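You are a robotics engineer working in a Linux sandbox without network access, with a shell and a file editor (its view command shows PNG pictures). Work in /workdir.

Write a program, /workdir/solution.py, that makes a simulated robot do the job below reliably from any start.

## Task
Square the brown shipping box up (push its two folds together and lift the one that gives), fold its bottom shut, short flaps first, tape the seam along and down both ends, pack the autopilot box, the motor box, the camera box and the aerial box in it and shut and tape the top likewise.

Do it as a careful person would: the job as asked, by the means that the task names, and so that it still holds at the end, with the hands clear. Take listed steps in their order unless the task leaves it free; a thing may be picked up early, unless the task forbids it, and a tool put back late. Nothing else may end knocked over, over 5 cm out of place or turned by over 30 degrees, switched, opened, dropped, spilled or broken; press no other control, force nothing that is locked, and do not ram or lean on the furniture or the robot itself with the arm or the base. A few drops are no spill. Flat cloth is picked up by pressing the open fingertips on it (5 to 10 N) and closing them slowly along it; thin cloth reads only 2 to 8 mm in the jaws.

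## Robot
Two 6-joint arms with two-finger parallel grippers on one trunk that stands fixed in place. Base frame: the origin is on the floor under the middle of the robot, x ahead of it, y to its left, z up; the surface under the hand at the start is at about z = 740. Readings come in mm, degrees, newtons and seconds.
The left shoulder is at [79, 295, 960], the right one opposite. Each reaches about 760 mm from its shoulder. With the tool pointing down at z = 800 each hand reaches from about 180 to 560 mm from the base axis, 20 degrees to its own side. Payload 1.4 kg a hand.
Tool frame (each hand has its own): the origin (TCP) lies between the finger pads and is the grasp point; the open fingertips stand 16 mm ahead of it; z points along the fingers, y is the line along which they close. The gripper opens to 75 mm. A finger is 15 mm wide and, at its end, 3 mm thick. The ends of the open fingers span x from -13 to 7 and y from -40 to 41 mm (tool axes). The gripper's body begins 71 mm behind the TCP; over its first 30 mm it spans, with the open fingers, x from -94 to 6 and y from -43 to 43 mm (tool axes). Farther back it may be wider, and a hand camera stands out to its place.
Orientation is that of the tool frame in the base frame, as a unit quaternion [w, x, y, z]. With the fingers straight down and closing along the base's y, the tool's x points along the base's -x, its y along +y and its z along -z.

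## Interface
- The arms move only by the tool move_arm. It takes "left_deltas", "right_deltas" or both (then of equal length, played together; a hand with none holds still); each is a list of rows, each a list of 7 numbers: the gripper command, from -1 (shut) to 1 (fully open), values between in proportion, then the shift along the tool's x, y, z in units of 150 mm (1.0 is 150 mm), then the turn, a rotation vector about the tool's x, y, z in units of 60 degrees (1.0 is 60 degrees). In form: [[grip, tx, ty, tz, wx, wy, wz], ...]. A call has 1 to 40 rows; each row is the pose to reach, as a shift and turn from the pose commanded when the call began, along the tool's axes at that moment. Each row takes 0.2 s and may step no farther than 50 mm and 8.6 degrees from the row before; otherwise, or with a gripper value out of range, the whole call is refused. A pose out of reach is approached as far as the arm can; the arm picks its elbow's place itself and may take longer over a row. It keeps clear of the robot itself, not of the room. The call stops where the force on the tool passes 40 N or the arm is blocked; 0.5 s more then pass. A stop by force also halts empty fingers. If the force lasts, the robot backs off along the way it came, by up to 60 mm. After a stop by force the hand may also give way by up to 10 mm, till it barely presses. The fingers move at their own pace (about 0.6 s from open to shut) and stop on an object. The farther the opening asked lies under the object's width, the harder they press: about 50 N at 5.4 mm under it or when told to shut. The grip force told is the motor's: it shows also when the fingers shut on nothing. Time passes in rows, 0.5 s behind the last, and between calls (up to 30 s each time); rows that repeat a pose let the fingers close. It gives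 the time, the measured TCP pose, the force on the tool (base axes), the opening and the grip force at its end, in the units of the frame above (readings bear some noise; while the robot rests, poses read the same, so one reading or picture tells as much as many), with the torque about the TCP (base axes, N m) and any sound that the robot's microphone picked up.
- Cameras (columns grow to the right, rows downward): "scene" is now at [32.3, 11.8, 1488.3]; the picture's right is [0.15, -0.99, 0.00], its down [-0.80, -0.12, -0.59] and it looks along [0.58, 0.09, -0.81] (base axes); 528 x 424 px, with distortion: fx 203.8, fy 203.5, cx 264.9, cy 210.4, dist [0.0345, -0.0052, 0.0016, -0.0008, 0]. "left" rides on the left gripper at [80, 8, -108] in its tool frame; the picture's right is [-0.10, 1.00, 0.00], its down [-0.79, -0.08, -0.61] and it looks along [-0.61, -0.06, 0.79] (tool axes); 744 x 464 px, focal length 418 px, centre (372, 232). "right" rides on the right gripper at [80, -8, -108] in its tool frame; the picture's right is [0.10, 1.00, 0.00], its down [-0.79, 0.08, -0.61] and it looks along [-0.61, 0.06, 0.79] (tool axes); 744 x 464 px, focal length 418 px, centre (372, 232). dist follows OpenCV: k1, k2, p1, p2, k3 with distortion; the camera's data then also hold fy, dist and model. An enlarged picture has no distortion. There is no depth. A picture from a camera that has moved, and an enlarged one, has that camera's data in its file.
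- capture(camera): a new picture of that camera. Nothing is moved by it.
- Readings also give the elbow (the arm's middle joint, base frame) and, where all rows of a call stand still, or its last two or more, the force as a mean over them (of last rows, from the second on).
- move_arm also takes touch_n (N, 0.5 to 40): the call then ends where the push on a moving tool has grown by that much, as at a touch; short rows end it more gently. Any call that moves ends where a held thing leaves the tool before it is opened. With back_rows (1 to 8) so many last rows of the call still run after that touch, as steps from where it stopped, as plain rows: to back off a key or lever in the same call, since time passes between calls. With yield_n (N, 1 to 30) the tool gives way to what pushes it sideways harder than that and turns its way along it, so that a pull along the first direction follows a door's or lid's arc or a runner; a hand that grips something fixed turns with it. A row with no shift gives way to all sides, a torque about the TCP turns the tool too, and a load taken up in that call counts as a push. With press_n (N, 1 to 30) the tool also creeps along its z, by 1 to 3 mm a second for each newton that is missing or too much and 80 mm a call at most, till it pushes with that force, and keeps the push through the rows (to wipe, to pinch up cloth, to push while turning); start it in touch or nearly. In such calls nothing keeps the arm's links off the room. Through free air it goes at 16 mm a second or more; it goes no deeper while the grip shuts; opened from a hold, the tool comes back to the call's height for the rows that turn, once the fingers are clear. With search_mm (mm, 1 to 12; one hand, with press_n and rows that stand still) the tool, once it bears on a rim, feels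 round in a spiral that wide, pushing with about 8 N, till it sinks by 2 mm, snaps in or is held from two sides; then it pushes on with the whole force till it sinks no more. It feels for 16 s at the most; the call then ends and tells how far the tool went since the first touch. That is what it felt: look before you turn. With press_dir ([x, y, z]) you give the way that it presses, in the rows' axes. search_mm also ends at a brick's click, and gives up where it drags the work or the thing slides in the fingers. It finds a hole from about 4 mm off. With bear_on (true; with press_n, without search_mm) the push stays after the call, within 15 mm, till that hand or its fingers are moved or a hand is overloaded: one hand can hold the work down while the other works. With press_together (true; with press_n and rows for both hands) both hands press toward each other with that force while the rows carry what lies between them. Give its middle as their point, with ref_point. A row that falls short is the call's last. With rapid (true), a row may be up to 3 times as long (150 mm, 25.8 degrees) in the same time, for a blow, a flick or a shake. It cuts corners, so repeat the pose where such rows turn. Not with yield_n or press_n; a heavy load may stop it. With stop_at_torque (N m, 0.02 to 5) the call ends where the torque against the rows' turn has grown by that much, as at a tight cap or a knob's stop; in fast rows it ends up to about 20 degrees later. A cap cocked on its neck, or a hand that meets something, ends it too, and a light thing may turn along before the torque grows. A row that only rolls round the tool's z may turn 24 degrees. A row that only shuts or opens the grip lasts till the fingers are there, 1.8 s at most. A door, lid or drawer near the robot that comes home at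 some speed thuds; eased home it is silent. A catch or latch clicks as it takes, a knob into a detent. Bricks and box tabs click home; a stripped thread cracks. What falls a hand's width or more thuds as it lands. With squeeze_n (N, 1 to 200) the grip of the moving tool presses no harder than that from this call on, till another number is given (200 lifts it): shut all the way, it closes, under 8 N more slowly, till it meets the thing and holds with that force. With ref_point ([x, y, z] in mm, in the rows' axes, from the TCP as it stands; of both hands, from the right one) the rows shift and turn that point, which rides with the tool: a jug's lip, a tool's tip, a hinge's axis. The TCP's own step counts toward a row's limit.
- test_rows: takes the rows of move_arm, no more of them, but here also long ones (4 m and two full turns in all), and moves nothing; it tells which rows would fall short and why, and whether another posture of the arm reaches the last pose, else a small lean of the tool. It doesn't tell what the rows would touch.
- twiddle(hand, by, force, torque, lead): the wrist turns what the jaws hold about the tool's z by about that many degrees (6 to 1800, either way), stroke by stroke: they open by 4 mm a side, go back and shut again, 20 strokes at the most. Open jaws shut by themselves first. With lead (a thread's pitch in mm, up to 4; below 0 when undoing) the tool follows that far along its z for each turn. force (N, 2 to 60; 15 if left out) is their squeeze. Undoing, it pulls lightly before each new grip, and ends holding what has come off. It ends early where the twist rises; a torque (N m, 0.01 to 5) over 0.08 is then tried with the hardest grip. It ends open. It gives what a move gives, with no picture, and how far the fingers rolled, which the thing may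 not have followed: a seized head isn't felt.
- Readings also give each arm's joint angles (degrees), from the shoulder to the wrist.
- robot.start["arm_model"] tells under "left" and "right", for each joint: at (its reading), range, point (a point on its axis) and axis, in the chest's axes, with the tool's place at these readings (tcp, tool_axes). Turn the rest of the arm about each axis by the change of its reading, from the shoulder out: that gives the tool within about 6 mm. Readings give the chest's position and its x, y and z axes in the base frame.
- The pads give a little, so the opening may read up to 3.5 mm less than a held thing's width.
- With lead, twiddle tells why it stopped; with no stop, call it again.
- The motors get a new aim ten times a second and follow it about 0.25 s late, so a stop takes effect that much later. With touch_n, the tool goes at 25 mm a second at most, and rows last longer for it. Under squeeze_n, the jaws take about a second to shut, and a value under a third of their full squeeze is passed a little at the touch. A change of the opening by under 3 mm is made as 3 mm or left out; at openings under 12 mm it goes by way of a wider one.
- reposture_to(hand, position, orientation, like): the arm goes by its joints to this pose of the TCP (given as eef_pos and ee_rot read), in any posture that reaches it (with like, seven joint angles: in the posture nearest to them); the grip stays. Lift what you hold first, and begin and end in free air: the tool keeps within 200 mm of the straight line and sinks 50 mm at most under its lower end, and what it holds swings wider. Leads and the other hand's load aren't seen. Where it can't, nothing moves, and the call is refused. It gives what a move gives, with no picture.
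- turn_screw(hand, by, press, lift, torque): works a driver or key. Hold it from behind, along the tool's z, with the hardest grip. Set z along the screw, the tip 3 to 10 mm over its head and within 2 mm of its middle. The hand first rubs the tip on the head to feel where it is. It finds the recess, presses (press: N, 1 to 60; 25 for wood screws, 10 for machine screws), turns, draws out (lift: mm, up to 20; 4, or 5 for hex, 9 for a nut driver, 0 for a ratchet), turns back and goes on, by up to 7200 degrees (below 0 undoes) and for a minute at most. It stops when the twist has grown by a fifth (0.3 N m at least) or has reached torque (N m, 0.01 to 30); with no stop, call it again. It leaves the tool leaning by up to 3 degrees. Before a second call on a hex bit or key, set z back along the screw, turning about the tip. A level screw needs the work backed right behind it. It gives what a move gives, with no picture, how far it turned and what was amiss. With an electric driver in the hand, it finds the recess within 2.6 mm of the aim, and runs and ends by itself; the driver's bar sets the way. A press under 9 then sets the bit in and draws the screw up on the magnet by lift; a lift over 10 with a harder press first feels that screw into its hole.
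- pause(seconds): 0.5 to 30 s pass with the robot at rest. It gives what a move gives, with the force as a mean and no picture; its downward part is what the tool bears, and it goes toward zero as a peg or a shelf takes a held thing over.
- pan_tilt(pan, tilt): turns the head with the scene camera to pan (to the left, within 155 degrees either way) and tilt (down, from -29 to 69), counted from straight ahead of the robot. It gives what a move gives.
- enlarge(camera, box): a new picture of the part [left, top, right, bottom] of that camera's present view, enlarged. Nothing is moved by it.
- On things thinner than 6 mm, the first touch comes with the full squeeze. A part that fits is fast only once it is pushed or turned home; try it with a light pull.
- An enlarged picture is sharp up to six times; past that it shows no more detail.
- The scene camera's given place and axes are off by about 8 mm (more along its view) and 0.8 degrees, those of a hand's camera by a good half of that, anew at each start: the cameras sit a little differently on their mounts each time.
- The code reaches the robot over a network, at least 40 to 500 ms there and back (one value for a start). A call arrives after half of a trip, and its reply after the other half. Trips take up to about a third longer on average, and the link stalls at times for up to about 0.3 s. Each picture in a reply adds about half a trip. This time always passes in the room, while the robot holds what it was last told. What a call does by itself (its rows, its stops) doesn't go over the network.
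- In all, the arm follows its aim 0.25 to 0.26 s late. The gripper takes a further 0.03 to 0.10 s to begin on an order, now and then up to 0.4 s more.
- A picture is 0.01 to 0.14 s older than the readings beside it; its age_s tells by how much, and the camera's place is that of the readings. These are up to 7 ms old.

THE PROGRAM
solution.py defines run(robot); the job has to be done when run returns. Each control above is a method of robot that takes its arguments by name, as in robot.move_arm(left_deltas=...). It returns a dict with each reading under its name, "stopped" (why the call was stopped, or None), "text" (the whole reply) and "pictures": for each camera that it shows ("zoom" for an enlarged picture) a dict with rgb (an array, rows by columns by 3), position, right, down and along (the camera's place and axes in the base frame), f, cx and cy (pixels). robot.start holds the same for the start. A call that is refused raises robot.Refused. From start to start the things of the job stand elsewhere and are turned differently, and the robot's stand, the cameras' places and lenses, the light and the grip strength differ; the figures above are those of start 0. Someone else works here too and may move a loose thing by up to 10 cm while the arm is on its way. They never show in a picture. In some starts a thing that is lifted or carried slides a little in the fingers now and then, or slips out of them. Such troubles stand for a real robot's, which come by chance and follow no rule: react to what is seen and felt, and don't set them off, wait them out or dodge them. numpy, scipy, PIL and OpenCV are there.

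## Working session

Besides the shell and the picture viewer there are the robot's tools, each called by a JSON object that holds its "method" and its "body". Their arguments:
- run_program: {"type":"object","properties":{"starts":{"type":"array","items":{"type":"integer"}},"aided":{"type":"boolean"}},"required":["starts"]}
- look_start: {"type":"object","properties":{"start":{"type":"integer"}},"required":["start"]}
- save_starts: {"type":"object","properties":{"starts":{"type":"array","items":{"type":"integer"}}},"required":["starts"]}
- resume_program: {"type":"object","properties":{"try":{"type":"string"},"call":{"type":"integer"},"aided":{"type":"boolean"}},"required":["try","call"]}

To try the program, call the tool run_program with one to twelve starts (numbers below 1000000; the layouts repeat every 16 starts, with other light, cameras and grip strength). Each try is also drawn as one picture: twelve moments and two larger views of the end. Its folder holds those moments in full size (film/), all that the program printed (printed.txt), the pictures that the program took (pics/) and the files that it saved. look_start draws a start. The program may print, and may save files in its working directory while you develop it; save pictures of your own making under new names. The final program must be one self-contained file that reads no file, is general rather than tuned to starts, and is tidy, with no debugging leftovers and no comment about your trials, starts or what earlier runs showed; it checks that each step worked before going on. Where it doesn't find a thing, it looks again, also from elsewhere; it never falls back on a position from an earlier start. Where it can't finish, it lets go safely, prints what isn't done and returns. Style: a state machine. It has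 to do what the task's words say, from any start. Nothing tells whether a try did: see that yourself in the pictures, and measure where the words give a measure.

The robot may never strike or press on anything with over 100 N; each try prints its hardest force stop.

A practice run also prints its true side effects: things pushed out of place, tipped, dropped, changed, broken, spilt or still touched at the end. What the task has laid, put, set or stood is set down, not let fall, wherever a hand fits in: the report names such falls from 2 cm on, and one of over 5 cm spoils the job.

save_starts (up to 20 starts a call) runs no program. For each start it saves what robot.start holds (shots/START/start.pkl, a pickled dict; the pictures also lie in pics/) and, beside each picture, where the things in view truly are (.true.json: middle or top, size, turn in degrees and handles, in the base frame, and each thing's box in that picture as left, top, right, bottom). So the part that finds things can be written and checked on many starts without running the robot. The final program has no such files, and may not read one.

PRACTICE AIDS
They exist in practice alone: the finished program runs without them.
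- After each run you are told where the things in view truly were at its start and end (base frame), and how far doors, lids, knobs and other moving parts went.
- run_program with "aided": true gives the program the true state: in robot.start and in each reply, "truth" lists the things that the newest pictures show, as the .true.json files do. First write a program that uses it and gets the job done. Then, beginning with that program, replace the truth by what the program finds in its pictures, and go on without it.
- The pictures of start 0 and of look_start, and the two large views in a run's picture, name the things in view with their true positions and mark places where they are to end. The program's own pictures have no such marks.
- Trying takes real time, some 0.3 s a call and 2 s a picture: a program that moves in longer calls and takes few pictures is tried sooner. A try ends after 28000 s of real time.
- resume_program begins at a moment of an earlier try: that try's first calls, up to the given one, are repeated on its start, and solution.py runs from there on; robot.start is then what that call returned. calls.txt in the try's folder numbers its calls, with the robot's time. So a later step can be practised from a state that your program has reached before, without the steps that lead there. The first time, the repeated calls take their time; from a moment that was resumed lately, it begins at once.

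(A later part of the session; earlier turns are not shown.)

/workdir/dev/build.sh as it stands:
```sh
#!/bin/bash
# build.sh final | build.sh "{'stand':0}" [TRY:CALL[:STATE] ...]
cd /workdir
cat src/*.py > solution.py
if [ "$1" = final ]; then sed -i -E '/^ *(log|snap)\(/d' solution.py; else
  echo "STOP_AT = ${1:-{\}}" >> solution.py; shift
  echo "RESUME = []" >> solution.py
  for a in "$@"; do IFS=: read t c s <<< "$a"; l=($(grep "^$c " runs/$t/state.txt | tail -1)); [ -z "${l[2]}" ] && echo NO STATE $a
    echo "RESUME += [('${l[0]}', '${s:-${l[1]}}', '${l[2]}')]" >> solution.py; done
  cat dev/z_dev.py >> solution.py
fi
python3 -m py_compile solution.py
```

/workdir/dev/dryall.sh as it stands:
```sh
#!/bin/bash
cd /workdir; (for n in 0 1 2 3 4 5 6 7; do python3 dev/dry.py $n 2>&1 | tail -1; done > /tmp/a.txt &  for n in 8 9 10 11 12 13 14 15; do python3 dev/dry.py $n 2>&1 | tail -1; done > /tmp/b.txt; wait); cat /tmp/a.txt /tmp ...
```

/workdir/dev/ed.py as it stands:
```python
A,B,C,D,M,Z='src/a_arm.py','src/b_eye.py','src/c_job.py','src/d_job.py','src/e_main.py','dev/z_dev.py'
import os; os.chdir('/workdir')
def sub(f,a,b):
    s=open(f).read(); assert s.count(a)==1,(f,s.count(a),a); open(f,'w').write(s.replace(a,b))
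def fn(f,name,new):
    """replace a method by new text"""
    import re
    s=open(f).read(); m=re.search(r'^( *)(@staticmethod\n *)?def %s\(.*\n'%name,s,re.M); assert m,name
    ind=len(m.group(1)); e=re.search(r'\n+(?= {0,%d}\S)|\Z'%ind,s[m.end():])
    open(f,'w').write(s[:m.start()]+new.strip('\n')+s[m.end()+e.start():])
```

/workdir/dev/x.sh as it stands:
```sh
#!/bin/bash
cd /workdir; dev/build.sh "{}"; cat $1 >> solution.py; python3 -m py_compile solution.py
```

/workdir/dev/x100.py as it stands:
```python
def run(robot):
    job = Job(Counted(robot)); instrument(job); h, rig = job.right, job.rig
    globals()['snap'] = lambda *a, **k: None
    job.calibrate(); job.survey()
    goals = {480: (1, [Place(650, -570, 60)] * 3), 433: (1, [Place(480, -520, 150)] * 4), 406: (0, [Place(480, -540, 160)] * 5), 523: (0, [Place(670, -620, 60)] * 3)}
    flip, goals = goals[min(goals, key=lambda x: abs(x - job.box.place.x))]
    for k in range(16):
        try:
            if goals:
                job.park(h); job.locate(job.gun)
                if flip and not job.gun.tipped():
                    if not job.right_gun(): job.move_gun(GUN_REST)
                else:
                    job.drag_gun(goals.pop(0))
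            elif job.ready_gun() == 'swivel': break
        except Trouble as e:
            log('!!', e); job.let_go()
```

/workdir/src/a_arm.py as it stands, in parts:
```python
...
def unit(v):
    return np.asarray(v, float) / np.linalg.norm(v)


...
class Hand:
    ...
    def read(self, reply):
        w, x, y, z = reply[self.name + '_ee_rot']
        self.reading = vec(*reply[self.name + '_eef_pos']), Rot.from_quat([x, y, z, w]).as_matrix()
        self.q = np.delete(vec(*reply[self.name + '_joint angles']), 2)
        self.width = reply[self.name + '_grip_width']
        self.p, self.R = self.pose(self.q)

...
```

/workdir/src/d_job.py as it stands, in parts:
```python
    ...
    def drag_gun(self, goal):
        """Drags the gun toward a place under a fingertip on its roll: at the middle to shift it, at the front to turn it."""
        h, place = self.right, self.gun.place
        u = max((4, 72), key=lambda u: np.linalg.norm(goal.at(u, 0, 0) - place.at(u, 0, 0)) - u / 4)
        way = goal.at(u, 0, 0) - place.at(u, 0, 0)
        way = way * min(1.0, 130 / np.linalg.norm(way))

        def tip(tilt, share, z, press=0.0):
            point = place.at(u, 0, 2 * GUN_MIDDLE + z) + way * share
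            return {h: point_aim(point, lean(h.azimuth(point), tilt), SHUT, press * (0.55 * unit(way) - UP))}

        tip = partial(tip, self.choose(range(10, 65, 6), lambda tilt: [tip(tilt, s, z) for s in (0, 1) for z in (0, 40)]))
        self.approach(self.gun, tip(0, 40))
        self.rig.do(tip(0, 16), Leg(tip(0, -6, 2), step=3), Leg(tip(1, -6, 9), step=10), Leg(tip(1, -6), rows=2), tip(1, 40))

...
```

{"method": "run_program", "body": {"starts": [0,3,4,15], "aided": true}}

```text
start 0: the program ran to its end; ended at 187 s after 104 calls; force stops 0; side effects: none; picture: runs/100_start0/film.png
truly, at the start (base frame, mm): brown shipping box middle [480.0, -45.0, 742.0], turned -90.0 degrees; autopilot box middle [521.0, 154.0, 755.0], turned -159.0 degrees; brown shipping box inside top [435.0, -45.0, 818.0], turned -90.0 degrees; motor box middle [712.0, 251.0, 760.0], turned 121.0 degrees; camera box middle [673.0, 111.0, 757.0], turned 44.0 degrees; aerial box middle [602.0, 276.0, 755.0], turned -121.0 degrees; brown shipping box front bottom flap middle [391.0, -45.0, 742.0], turned to 0.0 degrees (shut 90.0, open 0.0); brown shipping box left bottom flap middle [395.0, -10.0, 748.0], turned to 0.0 degrees (shut 90.0, open 0.0); brown shipping box back bottom flap middle [391.0, -195.0, 751.0], turned to 0.0 degrees (shut 90.0, open 0.0); brown shipping box left wall middle [480.0, -10.0, 748.0], turned to 2.0 degrees (shut 90.0, open 0.0); brown shipping box back wall middle [480.0, -195.0, 751.0], turned to 178.0 degrees (shut 90.0, open 0.0); brown shipping box front top flap middle [569.0, -45.0, 742.0], turned to 0.0 degrees (shut 90.0, open 0.0); brown shipping box left top flap middle [565.0, -10.0, 748.0], turned to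 0.0 degrees (shut 90.0, open 0.0); brown shipping box back top flap middle [569.0, -195.0, 751.0], turned to 0.0 degrees (shut 90.0, open 0.0)
truly, at the end (base frame, mm): brown shipping box middle [480.0, -45.0, 742.0], turned -90.0 degrees; autopilot box middle [521.0, 154.0, 755.0], turned -159.0 degrees; brown shipping box inside top [435.0, -45.0, 818.0], turned -90.0 degrees; motor box middle [712.0, 251.0, 760.0], turned 121.0 degrees; camera box middle [673.0, 111.0, 757.0], turned 44.0 degrees; aerial box middle [602.0, 276.0, 755.0], turned -121.0 degrees
truly, parts that move: brown shipping box front bottom flap turns from 90 (shut) to 0 (open) degrees: 0 at the start, 0 to 0 on the way, 0 at the end; brown shipping box left bottom flap turns from 90 (shut) to 0 (open) degrees: 0 at the start, 0 to 0 on the way, 0 at the end; brown shipping box back bottom flap turns from 90 (shut) to 0 (open) degrees: 0 at the start, 0 to 0 on the way, 0 at the end; brown shipping box left wall turns from 90 (shut) to 0 (open) degrees: 2 at the start, 2 to 2 on the way, 2 at the end; brown shipping box back wall turns from 90 (shut) to 0 (open) degrees: 178 at the start, 178 to 178 on the way, 178 at the end; brown shipping box front top flap turns from 90 (shut) to 0 (open) degrees: 0 at the start, 0 to 0 on the way, 0 at the end; brown shipping box left top flap turns from 90 (shut) to 0 (open) degrees: 0 at the start, 0 to 0 on the way, 0 at the end; brown shipping box back top flap turns from 90 (shut) to 0 (open) degrees: 0 at the start, 0 to 0 on the way, 0 at the end

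start 3: the program ran to its end; ended at 320 s after 153 calls; force stops 0; side effects: none; picture: runs/100_start3/film.png
truly, at the start (base frame, mm): brown shipping box middle [433.0, -64.0, 742.0], turned -90.0 degrees; autopilot box middle [334.0, 151.0, 755.0], turned 113.0 degrees; brown shipping box inside top [389.0, -64.0, 818.0], turned -90.0 degrees; motor box middle [576.0, 230.0, 760.0], turned 79.0 degrees; camera box middle [478.0, 144.0, 757.0], turned 5.0 degrees; aerial box middle [615.0, 132.0, 755.0], turned -86.0 degrees; brown shipping box front bottom flap middle [344.0, -64.0, 742.0], turned to 0.0 degrees (shut 90.0, open 0.0); brown shipping box left bottom flap middle [348.0, -29.0, 748.0], turned to 0.0 degrees (shut 90.0, open 0.0); brown shipping box back bottom flap middle [344.0, -214.0, 751.0], turned to 0.0 degrees (shut 90.0, open 0.0); brown shipping box left wall middle [433.0, -29.0, 748.0], turned to 2.0 degrees (shut 90.0, open 0.0); brown shipping box back wall middle [433.0, -214.0, 751.0], turned to 178.0 degrees (shut 90.0, open 0.0); brown shipping box left top flap middle [518.0, -29.0, 748.0], turned to 0.0 degrees (shut 90.0, open 0.0); brown shipping box front top flap middle [522.0, -64.0, 742.0], turned to 0.0 degrees (shut 90.0, open 0.0); brown shipping box back top flap middle [522.0, -214.0, 751.0], turned to 0.0 degrees (shut 90.0, open 0.0)
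truly, at the end (base frame, mm): brown shipping box middle [433.0, -64.0, 742.0], turned -90.0 degrees; autopilot box middle [334.0, 151.0, 755.0], turned 113.0 degrees; brown shipping box inside top [389.0, -64.0, 818.0], turned -90.0 degrees; motor box middle [576.0, 230.0, 760.0], turned 79.0 degrees; camera box middle [478.0, 144.0, 757.0], turned 5.0 degrees; aerial box middle [615.0, 132.0, 755.0], turned -86.0 degrees; red tape gun middle [443.0, -535.0, 767.0], turned 87.0 degrees; brown shipping box back wall middle [433.0, -214.0, 751.0], turned to 178.0 degrees (shut 90.0, open 0.0); brown shipping box back top flap middle [522.0, -214.0, 751.0], turned to 0.0 degrees (shut 90.0, open 0.0); brown shipping box back bottom flap middle [344.0, -214.0, 751.0], turned to 0.0 degrees (shut 90.0, open 0.0)
truly, parts that move: brown shipping box front bottom flap turns from 90 (shut) to 0 (open) degrees: 0 at the start, 0 to 0 on the way, 0 at the end; brown shipping box left bottom flap turns from 90 (shut) to 0 (open) degrees: 0 at the start, 0 to 0 on the way, 0 at the end; brown shipping box back bottom flap turns from 90 (shut) to 0 (open) degrees: 0 at the start, 0 to 0 on the way, 0 at the end; brown shipping box left wall turns from 90 (shut) to 0 (open) degrees: 2 at the start, 2 to 2 on the way, 2 at the end; brown shipping box back wall turns from 90 (shut) to 0 (open) degrees: 178 at the start, 178 to 178 on the way, 178 at the end; brown shipping box left top flap turns from 90 (shut) to 0 (open) degrees: 0 at the start, 0 to 0 on the way, 0 at the end; brown shipping box front top flap turns from 90 (shut) to 0 (open) degrees: 0 at the start, 0 to 0 on the way, 0 at the end; brown shipping box back top flap turns from 90 (shut) to 0 (open) degrees: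 0 at the start, 0 to 0 on the way, 0 at the end

start 4: the program ran to its end; ended at 153 s after 86 calls; force stops 0; side effects: none; picture: runs/100_start4/film.png
truly, at the start (base frame, mm): brown shipping box middle [406.0, -73.0, 742.0], turned -60.0 degrees; autopilot box middle [319.0, 166.0, 755.0], turned 80.0 degrees; brown shipping box inside top [367.0, -96.0, 818.0], turned -60.0 degrees; motor box middle [428.0, 309.0, 760.0], turned 86.0 degrees; camera box middle [341.0, 288.0, 757.0], turned -178.0 degrees; aerial box middle [480.0, 168.0, 755.0], turned -115.0 degrees; brown shipping box left bottom flap middle [315.0, -86.0, 748.0], turned to 0.0 degrees (shut 90.0, open 0.0); brown shipping box front bottom flap middle [329.0, -118.0, 742.0], turned to 0.0 degrees (shut 90.0, open 0.0); brown shipping box left wall middle [388.0, -43.0, 748.0], turned to 2.0 degrees (shut 90.0, open 0.0); brown shipping box left top flap middle [461.0, 0.0, 748.0], turned to 0.0 degrees (shut 90.0, open 0.0); brown shipping box back bottom flap middle [405.0, -247.0, 751.0], turned to 0.0 degrees (shut 90.0, open 0.0); brown shipping box front top flap middle [482.0, -28.0, 742.0], turned to 0.0 degrees (shut 90.0, open 0.0); brown shipping box back wall middle [482.0, -202.0, 751.0], turned to 178.0 degrees (shut 90.0, open 0.0); brown shipping box back top flap middle [558.0, -157.0, 751.0], turned to 0.0 degrees (shut 90.0, open 0.0)
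truly, at the end (base frame, mm): brown shipping box middle [406.0, -73.0, 742.0], turned -60.0 degrees; autopilot box middle [319.0, 166.0, 755.0], turned 80.0 degrees; brown shipping box inside top [367.0, -96.0, 818.0], turned -60.0 degrees; motor box middle [428.0, 309.0, 760.0], turned 86.0 degrees; camera box middle [341.0, 288.0, 757.0], turned -178.0 degrees; aerial box middle [480.0, 168.0, 755.0], turned -115.0 degrees
truly, parts that move: brown shipping box left bottom flap turns from 90 (shut) to 0 (open) degrees: 0 at the start, 0 to 0 on the way, 0 at the end; brown shipping box front bottom flap turns from 90 (shut) to 0 (open) degrees: 0 at the start, 0 to 0 on the way, 0 at the end; brown shipping box left wall turns from 90 (shut) to 0 (open) degrees: 2 at the start, 2 to 2 on the way, 2 at the end; brown shipping box left top flap turns from 90 (shut) to 0 (open) degrees: 0 at the start, 0 to 0 on the way, 0 at the end; brown shipping box back bottom flap turns from 90 (shut) to 0 (open) degrees: 0 at the start, 0 to 0 on the way, 0 at the end; brown shipping box front top flap turns from 90 (shut) to 0 (open) degrees: 0 at the start, 0 to 0 on the way, 0 at the end; brown shipping box back wall turns from 90 (shut) to 0 (open) degrees: 178 at the start, 178 to 178 on the way, 178 at the end; brown shipping box back top flap turns from 90 (shut) to 0 (open) degrees: 0 at the start, 0 to 0 on the way, 0 at the end

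start 15: the program ran to its end; ended at 134 s after 89 calls; force stops 1, the hardest at 40 N; side effects: none; picture: runs/100_start15/film.png
truly, at the start (base frame, mm): brown shipping box middle [523.0, -105.0, 742.0], turned -96.0 degrees; autopilot box middle [482.0, 142.0, 755.0], turned -44.0 degrees; brown shipping box inside top [479.0, -101.0, 818.0], turned -96.0 degrees; motor box middle [442.0, 344.0, 760.0], turned -57.0 degrees; camera box middle [638.0, 44.0, 757.0], turned 52.0 degrees; aerial box middle [656.0, 183.0, 755.0], turned 163.0 degrees; brown shipping box front bottom flap middle [435.0, -97.0, 742.0], turned to 0.0 degrees (shut 90.0, open 0.0); brown shipping box left bottom flap middle [442.0, -62.0, 748.0], turned to 0.0 degrees (shut 90.0, open 0.0); brown shipping box back bottom flap middle [420.0, -246.0, 751.0], turned to 0.0 degrees (shut 90.0, open 0.0); brown shipping box left wall middle [527.0, -71.0, 748.0], turned to 2.0 degrees (shut 90.0, open 0.0); brown shipping box back wall middle [509.0, -255.0, 751.0], turned to 178.0 degrees (shut 90.0, open 0.0); brown shipping box left top flap middle [611.0, -79.0, 748.0], turned to 0.0 degrees (shut 90.0, open 0.0); brown shipping box front top flap middle [612.0, -114.0, 742.0], turned to 0.0 degrees (shut 90.0, open 0.0); brown shipping box back top flap middle [597.0, -263.0, 751.0], turned to 0.0 degrees (shut 90.0, open 0.0)
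truly, at the end (base frame, mm): brown shipping box middle [523.0, -106.0, 746.0], turned -96.0 degrees; autopilot box middle [482.0, 142.0, 755.0], turned -44.0 degrees; brown shipping box inside top [479.0, -104.0, 822.0], turned -96.0 degrees; motor box middle [442.0, 344.0, 760.0], turned -57.0 degrees; camera box middle [638.0, 44.0, 757.0], turned 52.0 degrees; aerial box middle [656.0, 183.0, 755.0], turned 163.0 degrees
truly, parts that move: brown shipping box front bottom flap turns from 90 (shut) to 0 (open) degrees: 0 at the start, 0 to 0 on the way, 0 at the end; brown shipping box left bottom flap turns from 90 (shut) to 0 (open) degrees: 0 at the start, 0 to 0 on the way, 0 at the end; brown shipping box back bottom flap turns from 90 (shut) to 0 (open) degrees: 0 at the start, 0 to 0 on the way, 0 at the end; brown shipping box left wall turns from 90 (shut) to 0 (open) degrees: 2 at the start, 2 to 2 on the way, 2 at the end; brown shipping box back wall turns from 90 (shut) to 0 (open) degrees: 178 at the start, 178 to 178 on the way, 178 at the end; brown shipping box left top flap turns from 90 (shut) to 0 (open) degrees: 0 at the start, 0 to 0 on the way, 0 at the end; brown shipping box front top flap turns from 90 (shut) to 0 (open) degrees: 0 at the start, 0 to 0 on the way, 0 at the end; brown shipping box back top flap turns from 90 (shut) to 0 (open) degrees: 0 at the start, 0 to 0.4 on the way, 0.4 at the end
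```

```bash
cd /workdir; for s in 0 3 4 15; do echo "=== $s"; grep "tape ok\|!!\|STOP\|stop\|== " runs/100_start$s/log.txt | sed "s/'//g; s/\.0\b//g" | cut -c1-150 | uniq | tail -n +3 | head -34; done
```

```text
=== 0
 see #31 tape ok [0.85] (531 -471 6) 
 see #40 tape ok [0.85] (532 -470 7) 
 see #52 tape ok [0.83] (444 -543 68) [-1] err(0 5 -1) 
 see #58 tape ok [0.83, 0.83] (584 -562 72) [-1] 
 see #65 tape ok [0.84] (584 -562 72) [-1] 
== ready_gun #70 t107
 see #72 tape ok [0.84] (584 -563 72) [-1] 
== ready_gun #78 t123
 see #80 tape ok [0.67, 0.86] (469 -548 45) [-1] 
== ready_gun #90 t160
 see #92 tape ok [0.83] (433 -539 68) err(4 4 1) 
== ready_gun #102 t185
 see #104 tape ok [0.86] (466 -434 59) 
=== 3
 see #31 tape ok [0.86] (529 -442 5) 
 see #40 tape ok [0.86] (529 -442 5) 
 see #53 tape ok [0.83] (450 -553 67) [-1] 
 see #60 tape ok [0.82, 0.82] (452 -543 114) [-1] err(0 2 1) 
 see #66 tape ok [0.81, 0.81] (485 -522 115) [-1] 
 see #72 tape ok [0.79, 0.79] (486 -504 158) [-1] 
== ready_gun #77 t139
 see #79 tape ok [0.78, 0.78] (483 -520 157) [-1] 
== ready_gun #83 t154
 see #85 tape ok [0.77, 0.78] (483 -542 101) [-1] 
== ready_gun #90 t170
 see #92 tape ok [0.8, 0.8] (449 -536 88) [-1] err(2 1 0) 
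== ready_gun #97 t188
 see #99 tape ok [0.79, 0.79] (448 -535 88) [-1] err(2 2 0) 
== ready_gun #104 t204
 see #106 tape ok [0.8, 0.8] (443 -534 87) [-1] err(0 1 1) 
== ready_gun #111 t221
 see #113 tape ok [0.79, 0.79] (443 -534 87) [-1] err(0 1 0) 
== ready_gun #118 t237
 see #120 tape ok [0.79, 0.8] (443 -534 87) [-1] err(0 1 0) 
== ready_gun #125 t254
 see #127 tape ok [0.79, 0.79] (443 -534 87) [-1] err(0 1 0) 
== ready_gun #132 t271
 see #134 tape ok [0.79, 0.8] (443 -534 87) [-1] err(0 1 0) 
== ready_gun #139 t287
 see #141 tape ok [0.79, 0.8] (443 -534 87) [-1] err(0 1 0) 
== ready_gun #146 t304
 see #148 tape ok [0.79, 0.8] (443 -534 87) [-1] err(0 1 0) 
=== 4
 see #31 tape ok [0.87] (484 -560 -7) 
 see #40 tape ok [0.87] (484 -559 -7) 
 see #48 tape ok [0.87, 0.87] (372 -516 -7) err(-4 -3 3) 
 see #54 tape ok [0.87, 0.87] (483 -546 -4) 
 see #61 tape ok [0.87, 0.87] (362 -517 -5) err(-4 -3 2) 
 see #67 tape ok [0.88, 0.88] (481 -546 -2) 
== ready_gun #72 t124
 see #74 tape ok [0.87, 0.87] (363 -516 -2) err(-4 -4 3) 
== ready_gun #84 t150
 see #86 tape ok [0.89] (471 -433 57) 
=== 15
 see #31 tape ok [0.91] (588 -498 0) 
 see #40 tape ok [0.91] (587 -498 0) 
 see #48 tape ok [0.74, 0.9] (594 -469 48) 
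 see #56 tape ok [0.89, 0.89] (635 -558 50) 
 .drag_gun:1761 #60 t83 R[646 -584 797] e[0 0 0] r0 F[-1 0 1] w0 STOP stopped in row 2 (right hand): the force on the tool passed its limit at 40 N (t
!! a move was stopped: stopped in row 2 (right hand): the force on the tool passed its limit at 40 N (the readings are from after the stop); the comma
== let_go #60 t83
== ready_gun #62 t85
 see #64 tape ok [0.89] (634 -559 49) 
== ready_gun #69 t102
 see #71 tape ok [0.91, 0.91] (559 -527 26) 
== ready_gun #87 t131
 see #89 tape ok [0.88] (475 -441 54) 
```

```bash
cd /workdir; grep -v "tip #\|calibrate\|cal " runs/100_start15/log.txt | sed "s/'//g; s/\.0\b//g" | cut -c1-260 | sed -n 8,50p
```

```text
 see #36 camera ok [0.98] (640 43 51) err(2 -1 -1) 
 see #37 aerial ok [0.96] (659 184 -15) err(3 1 2) 
 .withdraw:950 #39 t36 R[71 -525 978] e[0 0 0] r0 F[0 -2 1] w0 
 see #40 tape ok [0.91] (587 -498 0) 
 .drag_gun:1760 #41 t40 R[591 -494 837] e[0 4 -1] r1 F[-5 1 1] w0 
 see #42 tape NO [0.89] (587 -498 0) err(4 -11 1) 
 .drag_gun:1761 #46 t49 R[660 -610 832] e[-4 -5 -6] r1 F[0 -1 -1] w0 
 .withdraw:950 #47 t53 R[70 -524 978] e[-1 1 1] r0 F[2 -1 0] w0 
 see #48 tape ok [0.74, 0.9] (594 -469 48) 
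 .drag_gun:1760 #49 t59 R[598 -465 838] e[1 1 0] r0 F[-4 1 1] w0 
 see #50 tape NO [0.91] (594 -469 48) err(2 -10 2) 
 .drag_gun:1761 #54 t67 R[653 -586 833] e[-2 -4 -5] r1 F[-1 -1 -1] w0 
 .withdraw:950 #55 t72 R[70 -526 977] e[-1 -1 0] r0 F[1 -1 1] w0 
 see #56 tape ok [0.89, 0.89] (635 -558 50) 
 .drag_gun:1760 #57 t77 R[635 -553 836] e[-3 2 -2] r1 F[-5 2 1] w0 
 see #58 tape NO [0.78, 0.78] (635 -558 50) err(4 -12 4) 
 .drag_gun:1761 #60 t83 R[646 -584 797] e[0 0 0] r0 F[-1 0 1] w0 STOP stopped in row 2 (right hand): the force on the tool passed its limit at 40 N (the readings are from after the stop); the commanded pose is now the measured one
!! a move was stopped: stopped in row 2 (right hand): the force on the tool passed its limit at 40 N (the readings are from after the stop); the commanded pose is now the measured one
== let_go #60 t83
 .relax:2009 #61 t84 L[159 507 977] e[0 0 0] r0 F[1 0 1] w0 R[646 -584 797] e[0 0 0] r0 F[0 0 0] w0 
 .draw_back:2017 #62 t85 R[604 -563 830] e[-4 2 -8] r1 F[4 -2 -1] w0 
== ready_gun #62 t85
 .withdraw:950 #63 t90 R[70 -524 982] e[-1 2 5] r1 F[0 -3 1] w0 
 see #64 tape ok [0.89] (634 -559 49) 
 .drag_gun:1760 #65 t94 R[634 -556 834] e[-2 0 -4] r1 F[-6 3 1] w0 
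 see #66 tape NO [0.89] (634 -559 49) err(4 -13 3) 
 .drag_gun:1761 #69 t102 R[532 -474 835] e[-1 2 -3] r1 F[4 -1 -2] w0 
== ready_gun #69 t102
 .withdraw:950 #70 t106 R[72 -524 983] e[0 1 6] r1 F[0 -2 1] w0 
 see #71 tape ok [0.91, 0.91] (559 -527 26) 
 .grip_gun:1667 #72 t110 R[499 -573 804] e[-2 0 0] r1 F[-4 5 0] w60 
 see #73 tape NO [0.9] (559 -527 26) err(2 -12 4) 
 .grip_gun:1670 #77 t115 R[529 -555 757] e[-5 2 1] r0 F[-4 4 1] w60 
 .grip_gun:1673 #80 t118 R[536 -558 755] e[2 -1 -1] r0 F[-1 0 1] w22 
 .take_gun:1684 #82 t120 R[539 -557 796] e[5 0 0] r0 F[-2 1 -5] w22 
 .leave_gun:1689 #83 t123 R[462 -467 796] e[-4 5 0] r2 F[-2 1 -5] w22 
 .leave_gun:1691 #85 t125 R[469 -474 763] e[4 -2 7] r1 F[-1 0 -2] w22 
 .leave_gun:1694 #86 t128 R[440 -511 810] e[-1 -4 -2] r0 F[0 0 -2] w60 
 .withdraw:950 #87 t131 R[302 -416 1003] e[1 0 3] r1 F[3 -1 1] w60 
== ready_gun #87 t131
 .withdraw:950 #88 t134 R[71 -525 984] e[0 1 7] r1 F[0 0 0] w60 
 see #89 tape ok [0.88] (475 -441 54) 
```

View /workdir/runs/100_start15/film.png

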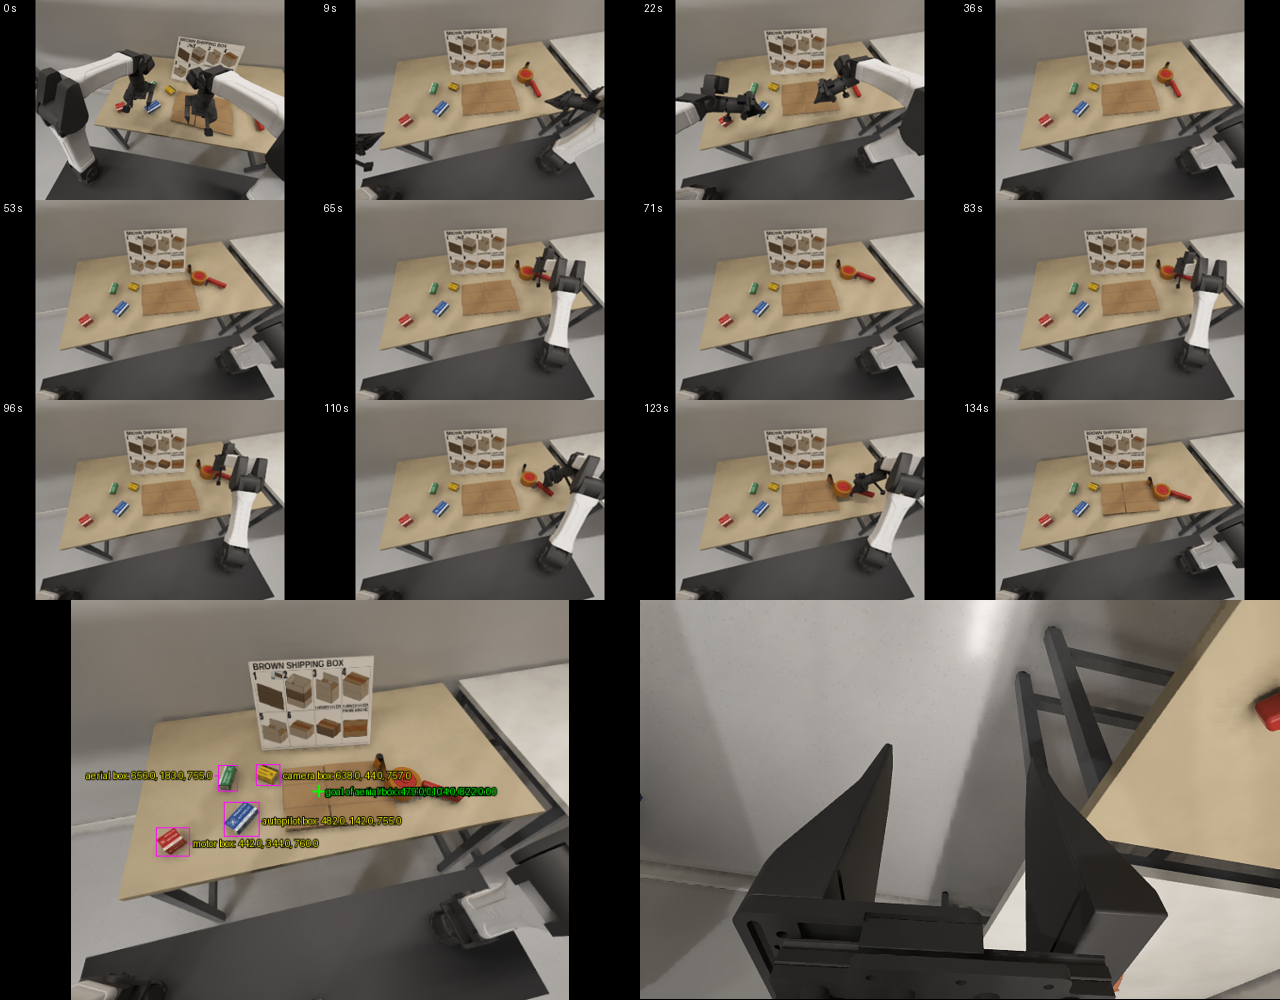

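```bash
cd /workdir; python3 - <<'E'
exec(open('/workdir/dev/ed.py').read())
sub(D,"""        way = way * min(1.0, 130 / np.linalg.norm(way))
""","""        way = unit(way) * min(np.linalg.norm(way) + 22, 130)
""")
E
sed -i 's/406: (0, \[Place(480, -540, 160)\] \* 5)/406: (0, [Place(480, -540, 75), Place(480, -540, 100), Place(480,-520,140), Place(480,-520,150), Place(480,-520,150)])/; s/523: (0, \[Place(670, -620, 60)\] \* 3)/523: (1, [Place(600, -600, 90)] * 2)/' dev/x100.py; dev/x.sh dev/x100.py
```

```text
(no output)
```

{"method": "run_program", "body": {"starts": [3,4,15], "aided": true}}

```text
start 3: the program ran to its end; ended at 244 s after 124 calls; force stops 0; side effects: none; picture: runs/101_start3/film.png
truly, at the start (base frame, mm): brown shipping box middle [433.0, -64.0, 742.0], turned -90.0 degrees; autopilot box middle [334.0, 151.0, 755.0], turned 113.0 degrees; brown shipping box inside top [389.0, -64.0, 818.0], turned -90.0 degrees; motor box middle [576.0, 230.0, 760.0], turned 79.0 degrees; camera box middle [478.0, 144.0, 757.0], turned 5.0 degrees; aerial box middle [615.0, 132.0, 755.0], turned -86.0 degrees; brown shipping box front bottom flap middle [344.0, -64.0, 742.0], turned to 0.0 degrees (shut 90.0, open 0.0); brown shipping box left bottom flap middle [348.0, -29.0, 748.0], turned to 0.0 degrees (shut 90.0, open 0.0); brown shipping box back bottom flap middle [344.0, -214.0, 751.0], turned to 0.0 degrees (shut 90.0, open 0.0); brown shipping box left wall middle [433.0, -29.0, 748.0], turned to 2.0 degrees (shut 90.0, open 0.0); brown shipping box back wall middle [433.0, -214.0, 751.0], turned to 178.0 degrees (shut 90.0, open 0.0); brown shipping box left top flap middle [518.0, -29.0, 748.0], turned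 to 0.0 degrees (shut 90.0, open 0.0); brown shipping box front top flap middle [522.0, -64.0, 742.0], turned to 0.0 degrees (shut 90.0, open 0.0); brown shipping box back top flap middle [522.0, -214.0, 751.0], turned to 0.0 degrees (shut 90.0, open 0.0)
truly, at the end (base frame, mm): brown shipping box middle [433.0, -64.0, 742.0], turned -90.0 degrees; autopilot box middle [334.0, 151.0, 755.0], turned 113.0 degrees; brown shipping box inside top [389.0, -64.0, 818.0], turned -90.0 degrees; motor box middle [576.0, 230.0, 760.0], turned 79.0 degrees; camera box middle [478.0, 144.0, 757.0], turned 5.0 degrees; aerial box middle [615.0, 132.0, 755.0], turned -86.0 degrees
truly, parts that move: brown shipping box front bottom flap turns from 90 (shut) to 0 (open) degrees: 0 at the start, 0 to 0 on the way, 0 at the end; brown shipping box left bottom flap turns from 90 (shut) to 0 (open) degrees: 0 at the start, 0 to 0 on the way, 0 at the end; brown shipping box back bottom flap turns from 90 (shut) to 0 (open) degrees: 0 at the start, 0 to 0 on the way, 0 at the end; brown shipping box left wall turns from 90 (shut) to 0 (open) degrees: 2 at the start, 2 to 2 on the way, 2 at the end; brown shipping box back wall turns from 90 (shut) to 0 (open) degrees: 178 at the start, 178 to 178 on the way, 178 at the end; brown shipping box left top flap turns from 90 (shut) to 0 (open) degrees: 0 at the start, 0 to 0 on the way, 0 at the end; brown shipping box front top flap turns from 90 (shut) to 0 (open) degrees: 0 at the start, 0 to 0 on the way, 0 at the end; brown shipping box back top flap turns from 90 (shut) to 0 (open) degrees: 0 at the start, 0 to 0 on the way, 0 at the end

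start 4: the program ran to its end; ended at 189 s after 101 calls; force stops 0; side effects: none; picture: runs/101_start4/film.png
truly, at the start (base frame, mm): brown shipping box middle [406.0, -73.0, 742.0], turned -60.0 degrees; autopilot box middle [319.0, 166.0, 755.0], turned 80.0 degrees; brown shipping box inside top [367.0, -96.0, 818.0], turned -60.0 degrees; motor box middle [428.0, 309.0, 760.0], turned 86.0 degrees; camera box middle [341.0, 288.0, 757.0], turned -178.0 degrees; aerial box middle [480.0, 168.0, 755.0], turned -115.0 degrees; brown shipping box left bottom flap middle [315.0, -86.0, 748.0], turned to 0.0 degrees (shut 90.0, open 0.0); brown shipping box front bottom flap middle [329.0, -118.0, 742.0], turned to 0.0 degrees (shut 90.0, open 0.0); brown shipping box left wall middle [388.0, -43.0, 748.0], turned to 2.0 degrees (shut 90.0, open 0.0); brown shipping box left top flap middle [461.0, 0.0, 748.0], turned to 0.0 degrees (shut 90.0, open 0.0); brown shipping box back bottom flap middle [405.0, -247.0, 751.0], turned to 0.0 degrees (shut 90.0, open 0.0); brown shipping box front top flap middle [482.0, -28.0, 742.0], turned to 0.0 degrees (shut 90.0, open 0.0); brown shipping box back wall middle [482.0, -202.0, 751.0], turned to 178.0 degrees (shut 90.0, open 0.0); brown shipping box back top flap middle [558.0, -157.0, 751.0], turned to 0.0 degrees (shut 90.0, open 0.0)
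truly, at the end (base frame, mm): brown shipping box middle [408.0, -66.0, 742.0], turned -62.0 degrees; autopilot box middle [319.0, 166.0, 755.0], turned 80.0 degrees; brown shipping box inside top [368.0, -87.0, 818.0], turned -62.0 degrees; motor box middle [428.0, 309.0, 760.0], turned 86.0 degrees; camera box middle [341.0, 288.0, 757.0], turned -178.0 degrees; aerial box middle [480.0, 168.0, 755.0], turned -115.0 degrees
truly, parts that move: brown shipping box left bottom flap turns from 90 (shut) to 0 (open) degrees: 0 at the start, 0 to 0 on the way, 0 at the end; brown shipping box front bottom flap turns from 90 (shut) to 0 (open) degrees: 0 at the start, 0 to 0 on the way, 0 at the end; brown shipping box left wall turns from 90 (shut) to 0 (open) degrees: 2 at the start, 2 to 2 on the way, 2 at the end; brown shipping box left top flap turns from 90 (shut) to 0 (open) degrees: 0 at the start, 0 to 0 on the way, 0 at the end; brown shipping box back bottom flap turns from 90 (shut) to 0 (open) degrees: 0 at the start, 0 to 0 on the way, 0 at the end; brown shipping box front top flap turns from 90 (shut) to 0 (open) degrees: 0 at the start, 0 to 0 on the way, 0 at the end; brown shipping box back wall turns from 90 (shut) to 0 (open) degrees: 178 at the start, 178 to 178 on the way, 178 at the end; brown shipping box back top flap turns from 90 (shut) to 0 (open) degrees: 0 at the start, 0 to 0 on the way, 0 at the end

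start 15: the program ran to its end; ended at 184 s after 100 calls; force stops 0; side effects: none; picture: runs/101_start15/film.png
truly, at the start (base frame, mm): brown shipping box middle [523.0, -105.0, 742.0], turned -96.0 degrees; autopilot box middle [482.0, 142.0, 755.0], turned -44.0 degrees; brown shipping box inside top [479.0, -101.0, 818.0], turned -96.0 degrees; motor box middle [442.0, 344.0, 760.0], turned -57.0 degrees; camera box middle [638.0, 44.0, 757.0], turned 52.0 degrees; aerial box middle [656.0, 183.0, 755.0], turned 163.0 degrees; brown shipping box front bottom flap middle [435.0, -97.0, 742.0], turned to 0.0 degrees (shut 90.0, open 0.0); brown shipping box left bottom flap middle [442.0, -62.0, 748.0], turned to 0.0 degrees (shut 90.0, open 0.0); brown shipping box back bottom flap middle [420.0, -246.0, 751.0], turned to 0.0 degrees (shut 90.0, open 0.0); brown shipping box left wall middle [527.0, -71.0, 748.0], turned to 2.0 degrees (shut 90.0, open 0.0); brown shipping box back wall middle [509.0, -255.0, 751.0], turned to 178.0 degrees (shut 90.0, open 0.0); brown shipping box left top flap middle [611.0, -79.0, 748.0], turned to 0.0 degrees (shut 90.0, open 0.0); brown shipping box front top flap middle [612.0, -114.0, 742.0], turned to 0.0 degrees (shut 90.0, open 0.0); brown shipping box back top flap middle [597.0, -263.0, 751.0], turned to 0.0 degrees (shut 90.0, open 0.0)
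truly, at the end (base frame, mm): brown shipping box middle [523.0, -106.0, 746.0], turned -96.0 degrees; autopilot box middle [482.0, 142.0, 755.0], turned -44.0 degrees; brown shipping box inside top [479.0, -104.0, 822.0], turned -96.0 degrees; motor box middle [442.0, 344.0, 760.0], turned -57.0 degrees; camera box middle [638.0, 44.0, 757.0], turned 52.0 degrees; aerial box middle [656.0, 183.0, 755.0], turned 163.0 degrees
truly, parts that move: brown shipping box front bottom flap turns from 90 (shut) to 0 (open) degrees: 0 at the start, 0 to 0 on the way, 0 at the end; brown shipping box left bottom flap turns from 90 (shut) to 0 (open) degrees: 0 at the start, 0 to 0 on the way, 0 at the end; brown shipping box back bottom flap turns from 90 (shut) to 0 (open) degrees: 0 at the start, 0 to 0 on the way, 0 at the end; brown shipping box left wall turns from 90 (shut) to 0 (open) degrees: 2 at the start, 2 to 2 on the way, 2 at the end; brown shipping box back wall turns from 90 (shut) to 0 (open) degrees: 178 at the start, 178 to 178 on the way, 178 at the end; brown shipping box left top flap turns from 90 (shut) to 0 (open) degrees: 0 at the start, 0 to 0 on the way, 0 at the end; brown shipping box front top flap turns from 90 (shut) to 0 (open) degrees: 0 at the start, 0 to 0 on the way, 0 at the end; brown shipping box back top flap turns from 90 (shut) to 0 (open) degrees: 0 at the start, 0 to 0.4 on the way, 0.4 at the end
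```

```bash
cd /workdir; for s in 3 4 15; do echo "=== $s"; grep "tape ok\|!!\|STOP\|stop\|== " runs/101_start$s/log.txt | sed "s/'//g; s/\.0\b//g" | cut -c1-150 | uniq | tail -n +3 | head -34; done
```

```text
=== 3
 see #31 tape ok [0.86] (528 -443 6) 
 see #40 tape ok [0.86] (528 -443 6) 
 see #56 tape ok [0.84] (449 -551 66) [-1] 
 see #63 tape ok [0.86, 0.86] (444 -534 124) [-1] err(-1 1 1) 
 see #69 tape ok [0.82, 0.82] (508 -520 144) [-1] 
 see #76 tape ok [0.84, 0.83] (469 -524 140) [-1] err(-1 0 1) 
== ready_gun #80 t140
 see #82 tape ok [0.81, 0.81] (510 -515 148) [-1] 
== ready_gun #87 t157
 see #89 tape ok [0.84, 0.84] (436 -537 136) [-1] err(-1 0 1) 
== ready_gun #93 t172
 see #95 tape ok [0.63, 0.86] (421 -484 22) [-1] err(0 0 -1) 
== ready_gun #108 t212
 see #110 tape ok [0.85] (440 -541 66) err(3 -1 1) 
== ready_gun #122 t240
 see #124 tape ok [0.87] (468 -434 57) 
=== 4
 see #31 tape ok [0.87] (485 -559 -7) 
 see #40 tape ok [0.87] (485 -559 -7) 
 see #47 tape ok [0.88, 0.89] (431 -474 15) err(-2 -4 2) 
 see #52 tape ok [0.89, 0.89] (498 -565 30) 
 see #59 tape ok [0.86, 0.86] (427 -537 64) err(-2 -4 2) 
 see #65 tape ok [0.86, 0.86] (506 -515 70) 
== ready_gun #69 t123
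 see #71 tape ok [0.84, 0.84] (451 -527 122) err(-4 -3 1) 
== ready_gun #75 t139
 see #77 tape ok [0.72, 0.86] (516 -458 93) 
== ready_gun #82 t156
 see #84 tape ok [0.86, 0.87] (459 -433 80) 
== ready_gun #99 t186
 see #101 tape ok [0.88] (470 -437 57) 
=== 15
 see #31 tape ok [0.9] (586 -498 0) 
 see #40 tape ok [0.91] (586 -498 0) 
 see #52 tape ok [0.87] (447 -554 67) [-1] err(-1 -10 -2) 
 see #58 tape ok [0.83, 0.83] (577 -601 118) [-1] 
== ready_gun #63 t98
 see #65 tape ok [0.85, 0.85] (564 -613 89) [-1] 
== ready_gun #70 t116
 see #72 tape ok [0.88, 0.88] (469 -553 48) [-1] 
== ready_gun #82 t153
 see #84 tape ok [0.86] (433 -537 70) err(-1 -10 3) 
== ready_gun #98 t181
 see #100 tape ok [0.88] (477 -437 54) 
```

```bash
cd /workdir; cp -r src bak/src_0700
dev/build.sh "{}"; (SEED=1 Z=1 timeout 500 dev/dryall.sh) 2>&1 | cut -c1-200 | tail -30
```

```text
IndexError: tuple index out of range
IndexError: tuple index out of range
IndexError: tuple index out of range
IndexError: tuple index out of range
IndexError: tuple index out of range
IndexError: tuple index out of range
IndexError: tuple index out of range
IndexError: tuple index out of range
IndexError: tuple index out of range
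IndexError: tuple index out of range
IndexError: tuple index out of range
IndexError: tuple index out of range
IndexError: tuple index out of range
IndexError: tuple index out of range
IndexError: tuple index out of range
IndexError: tuple index out of range
```

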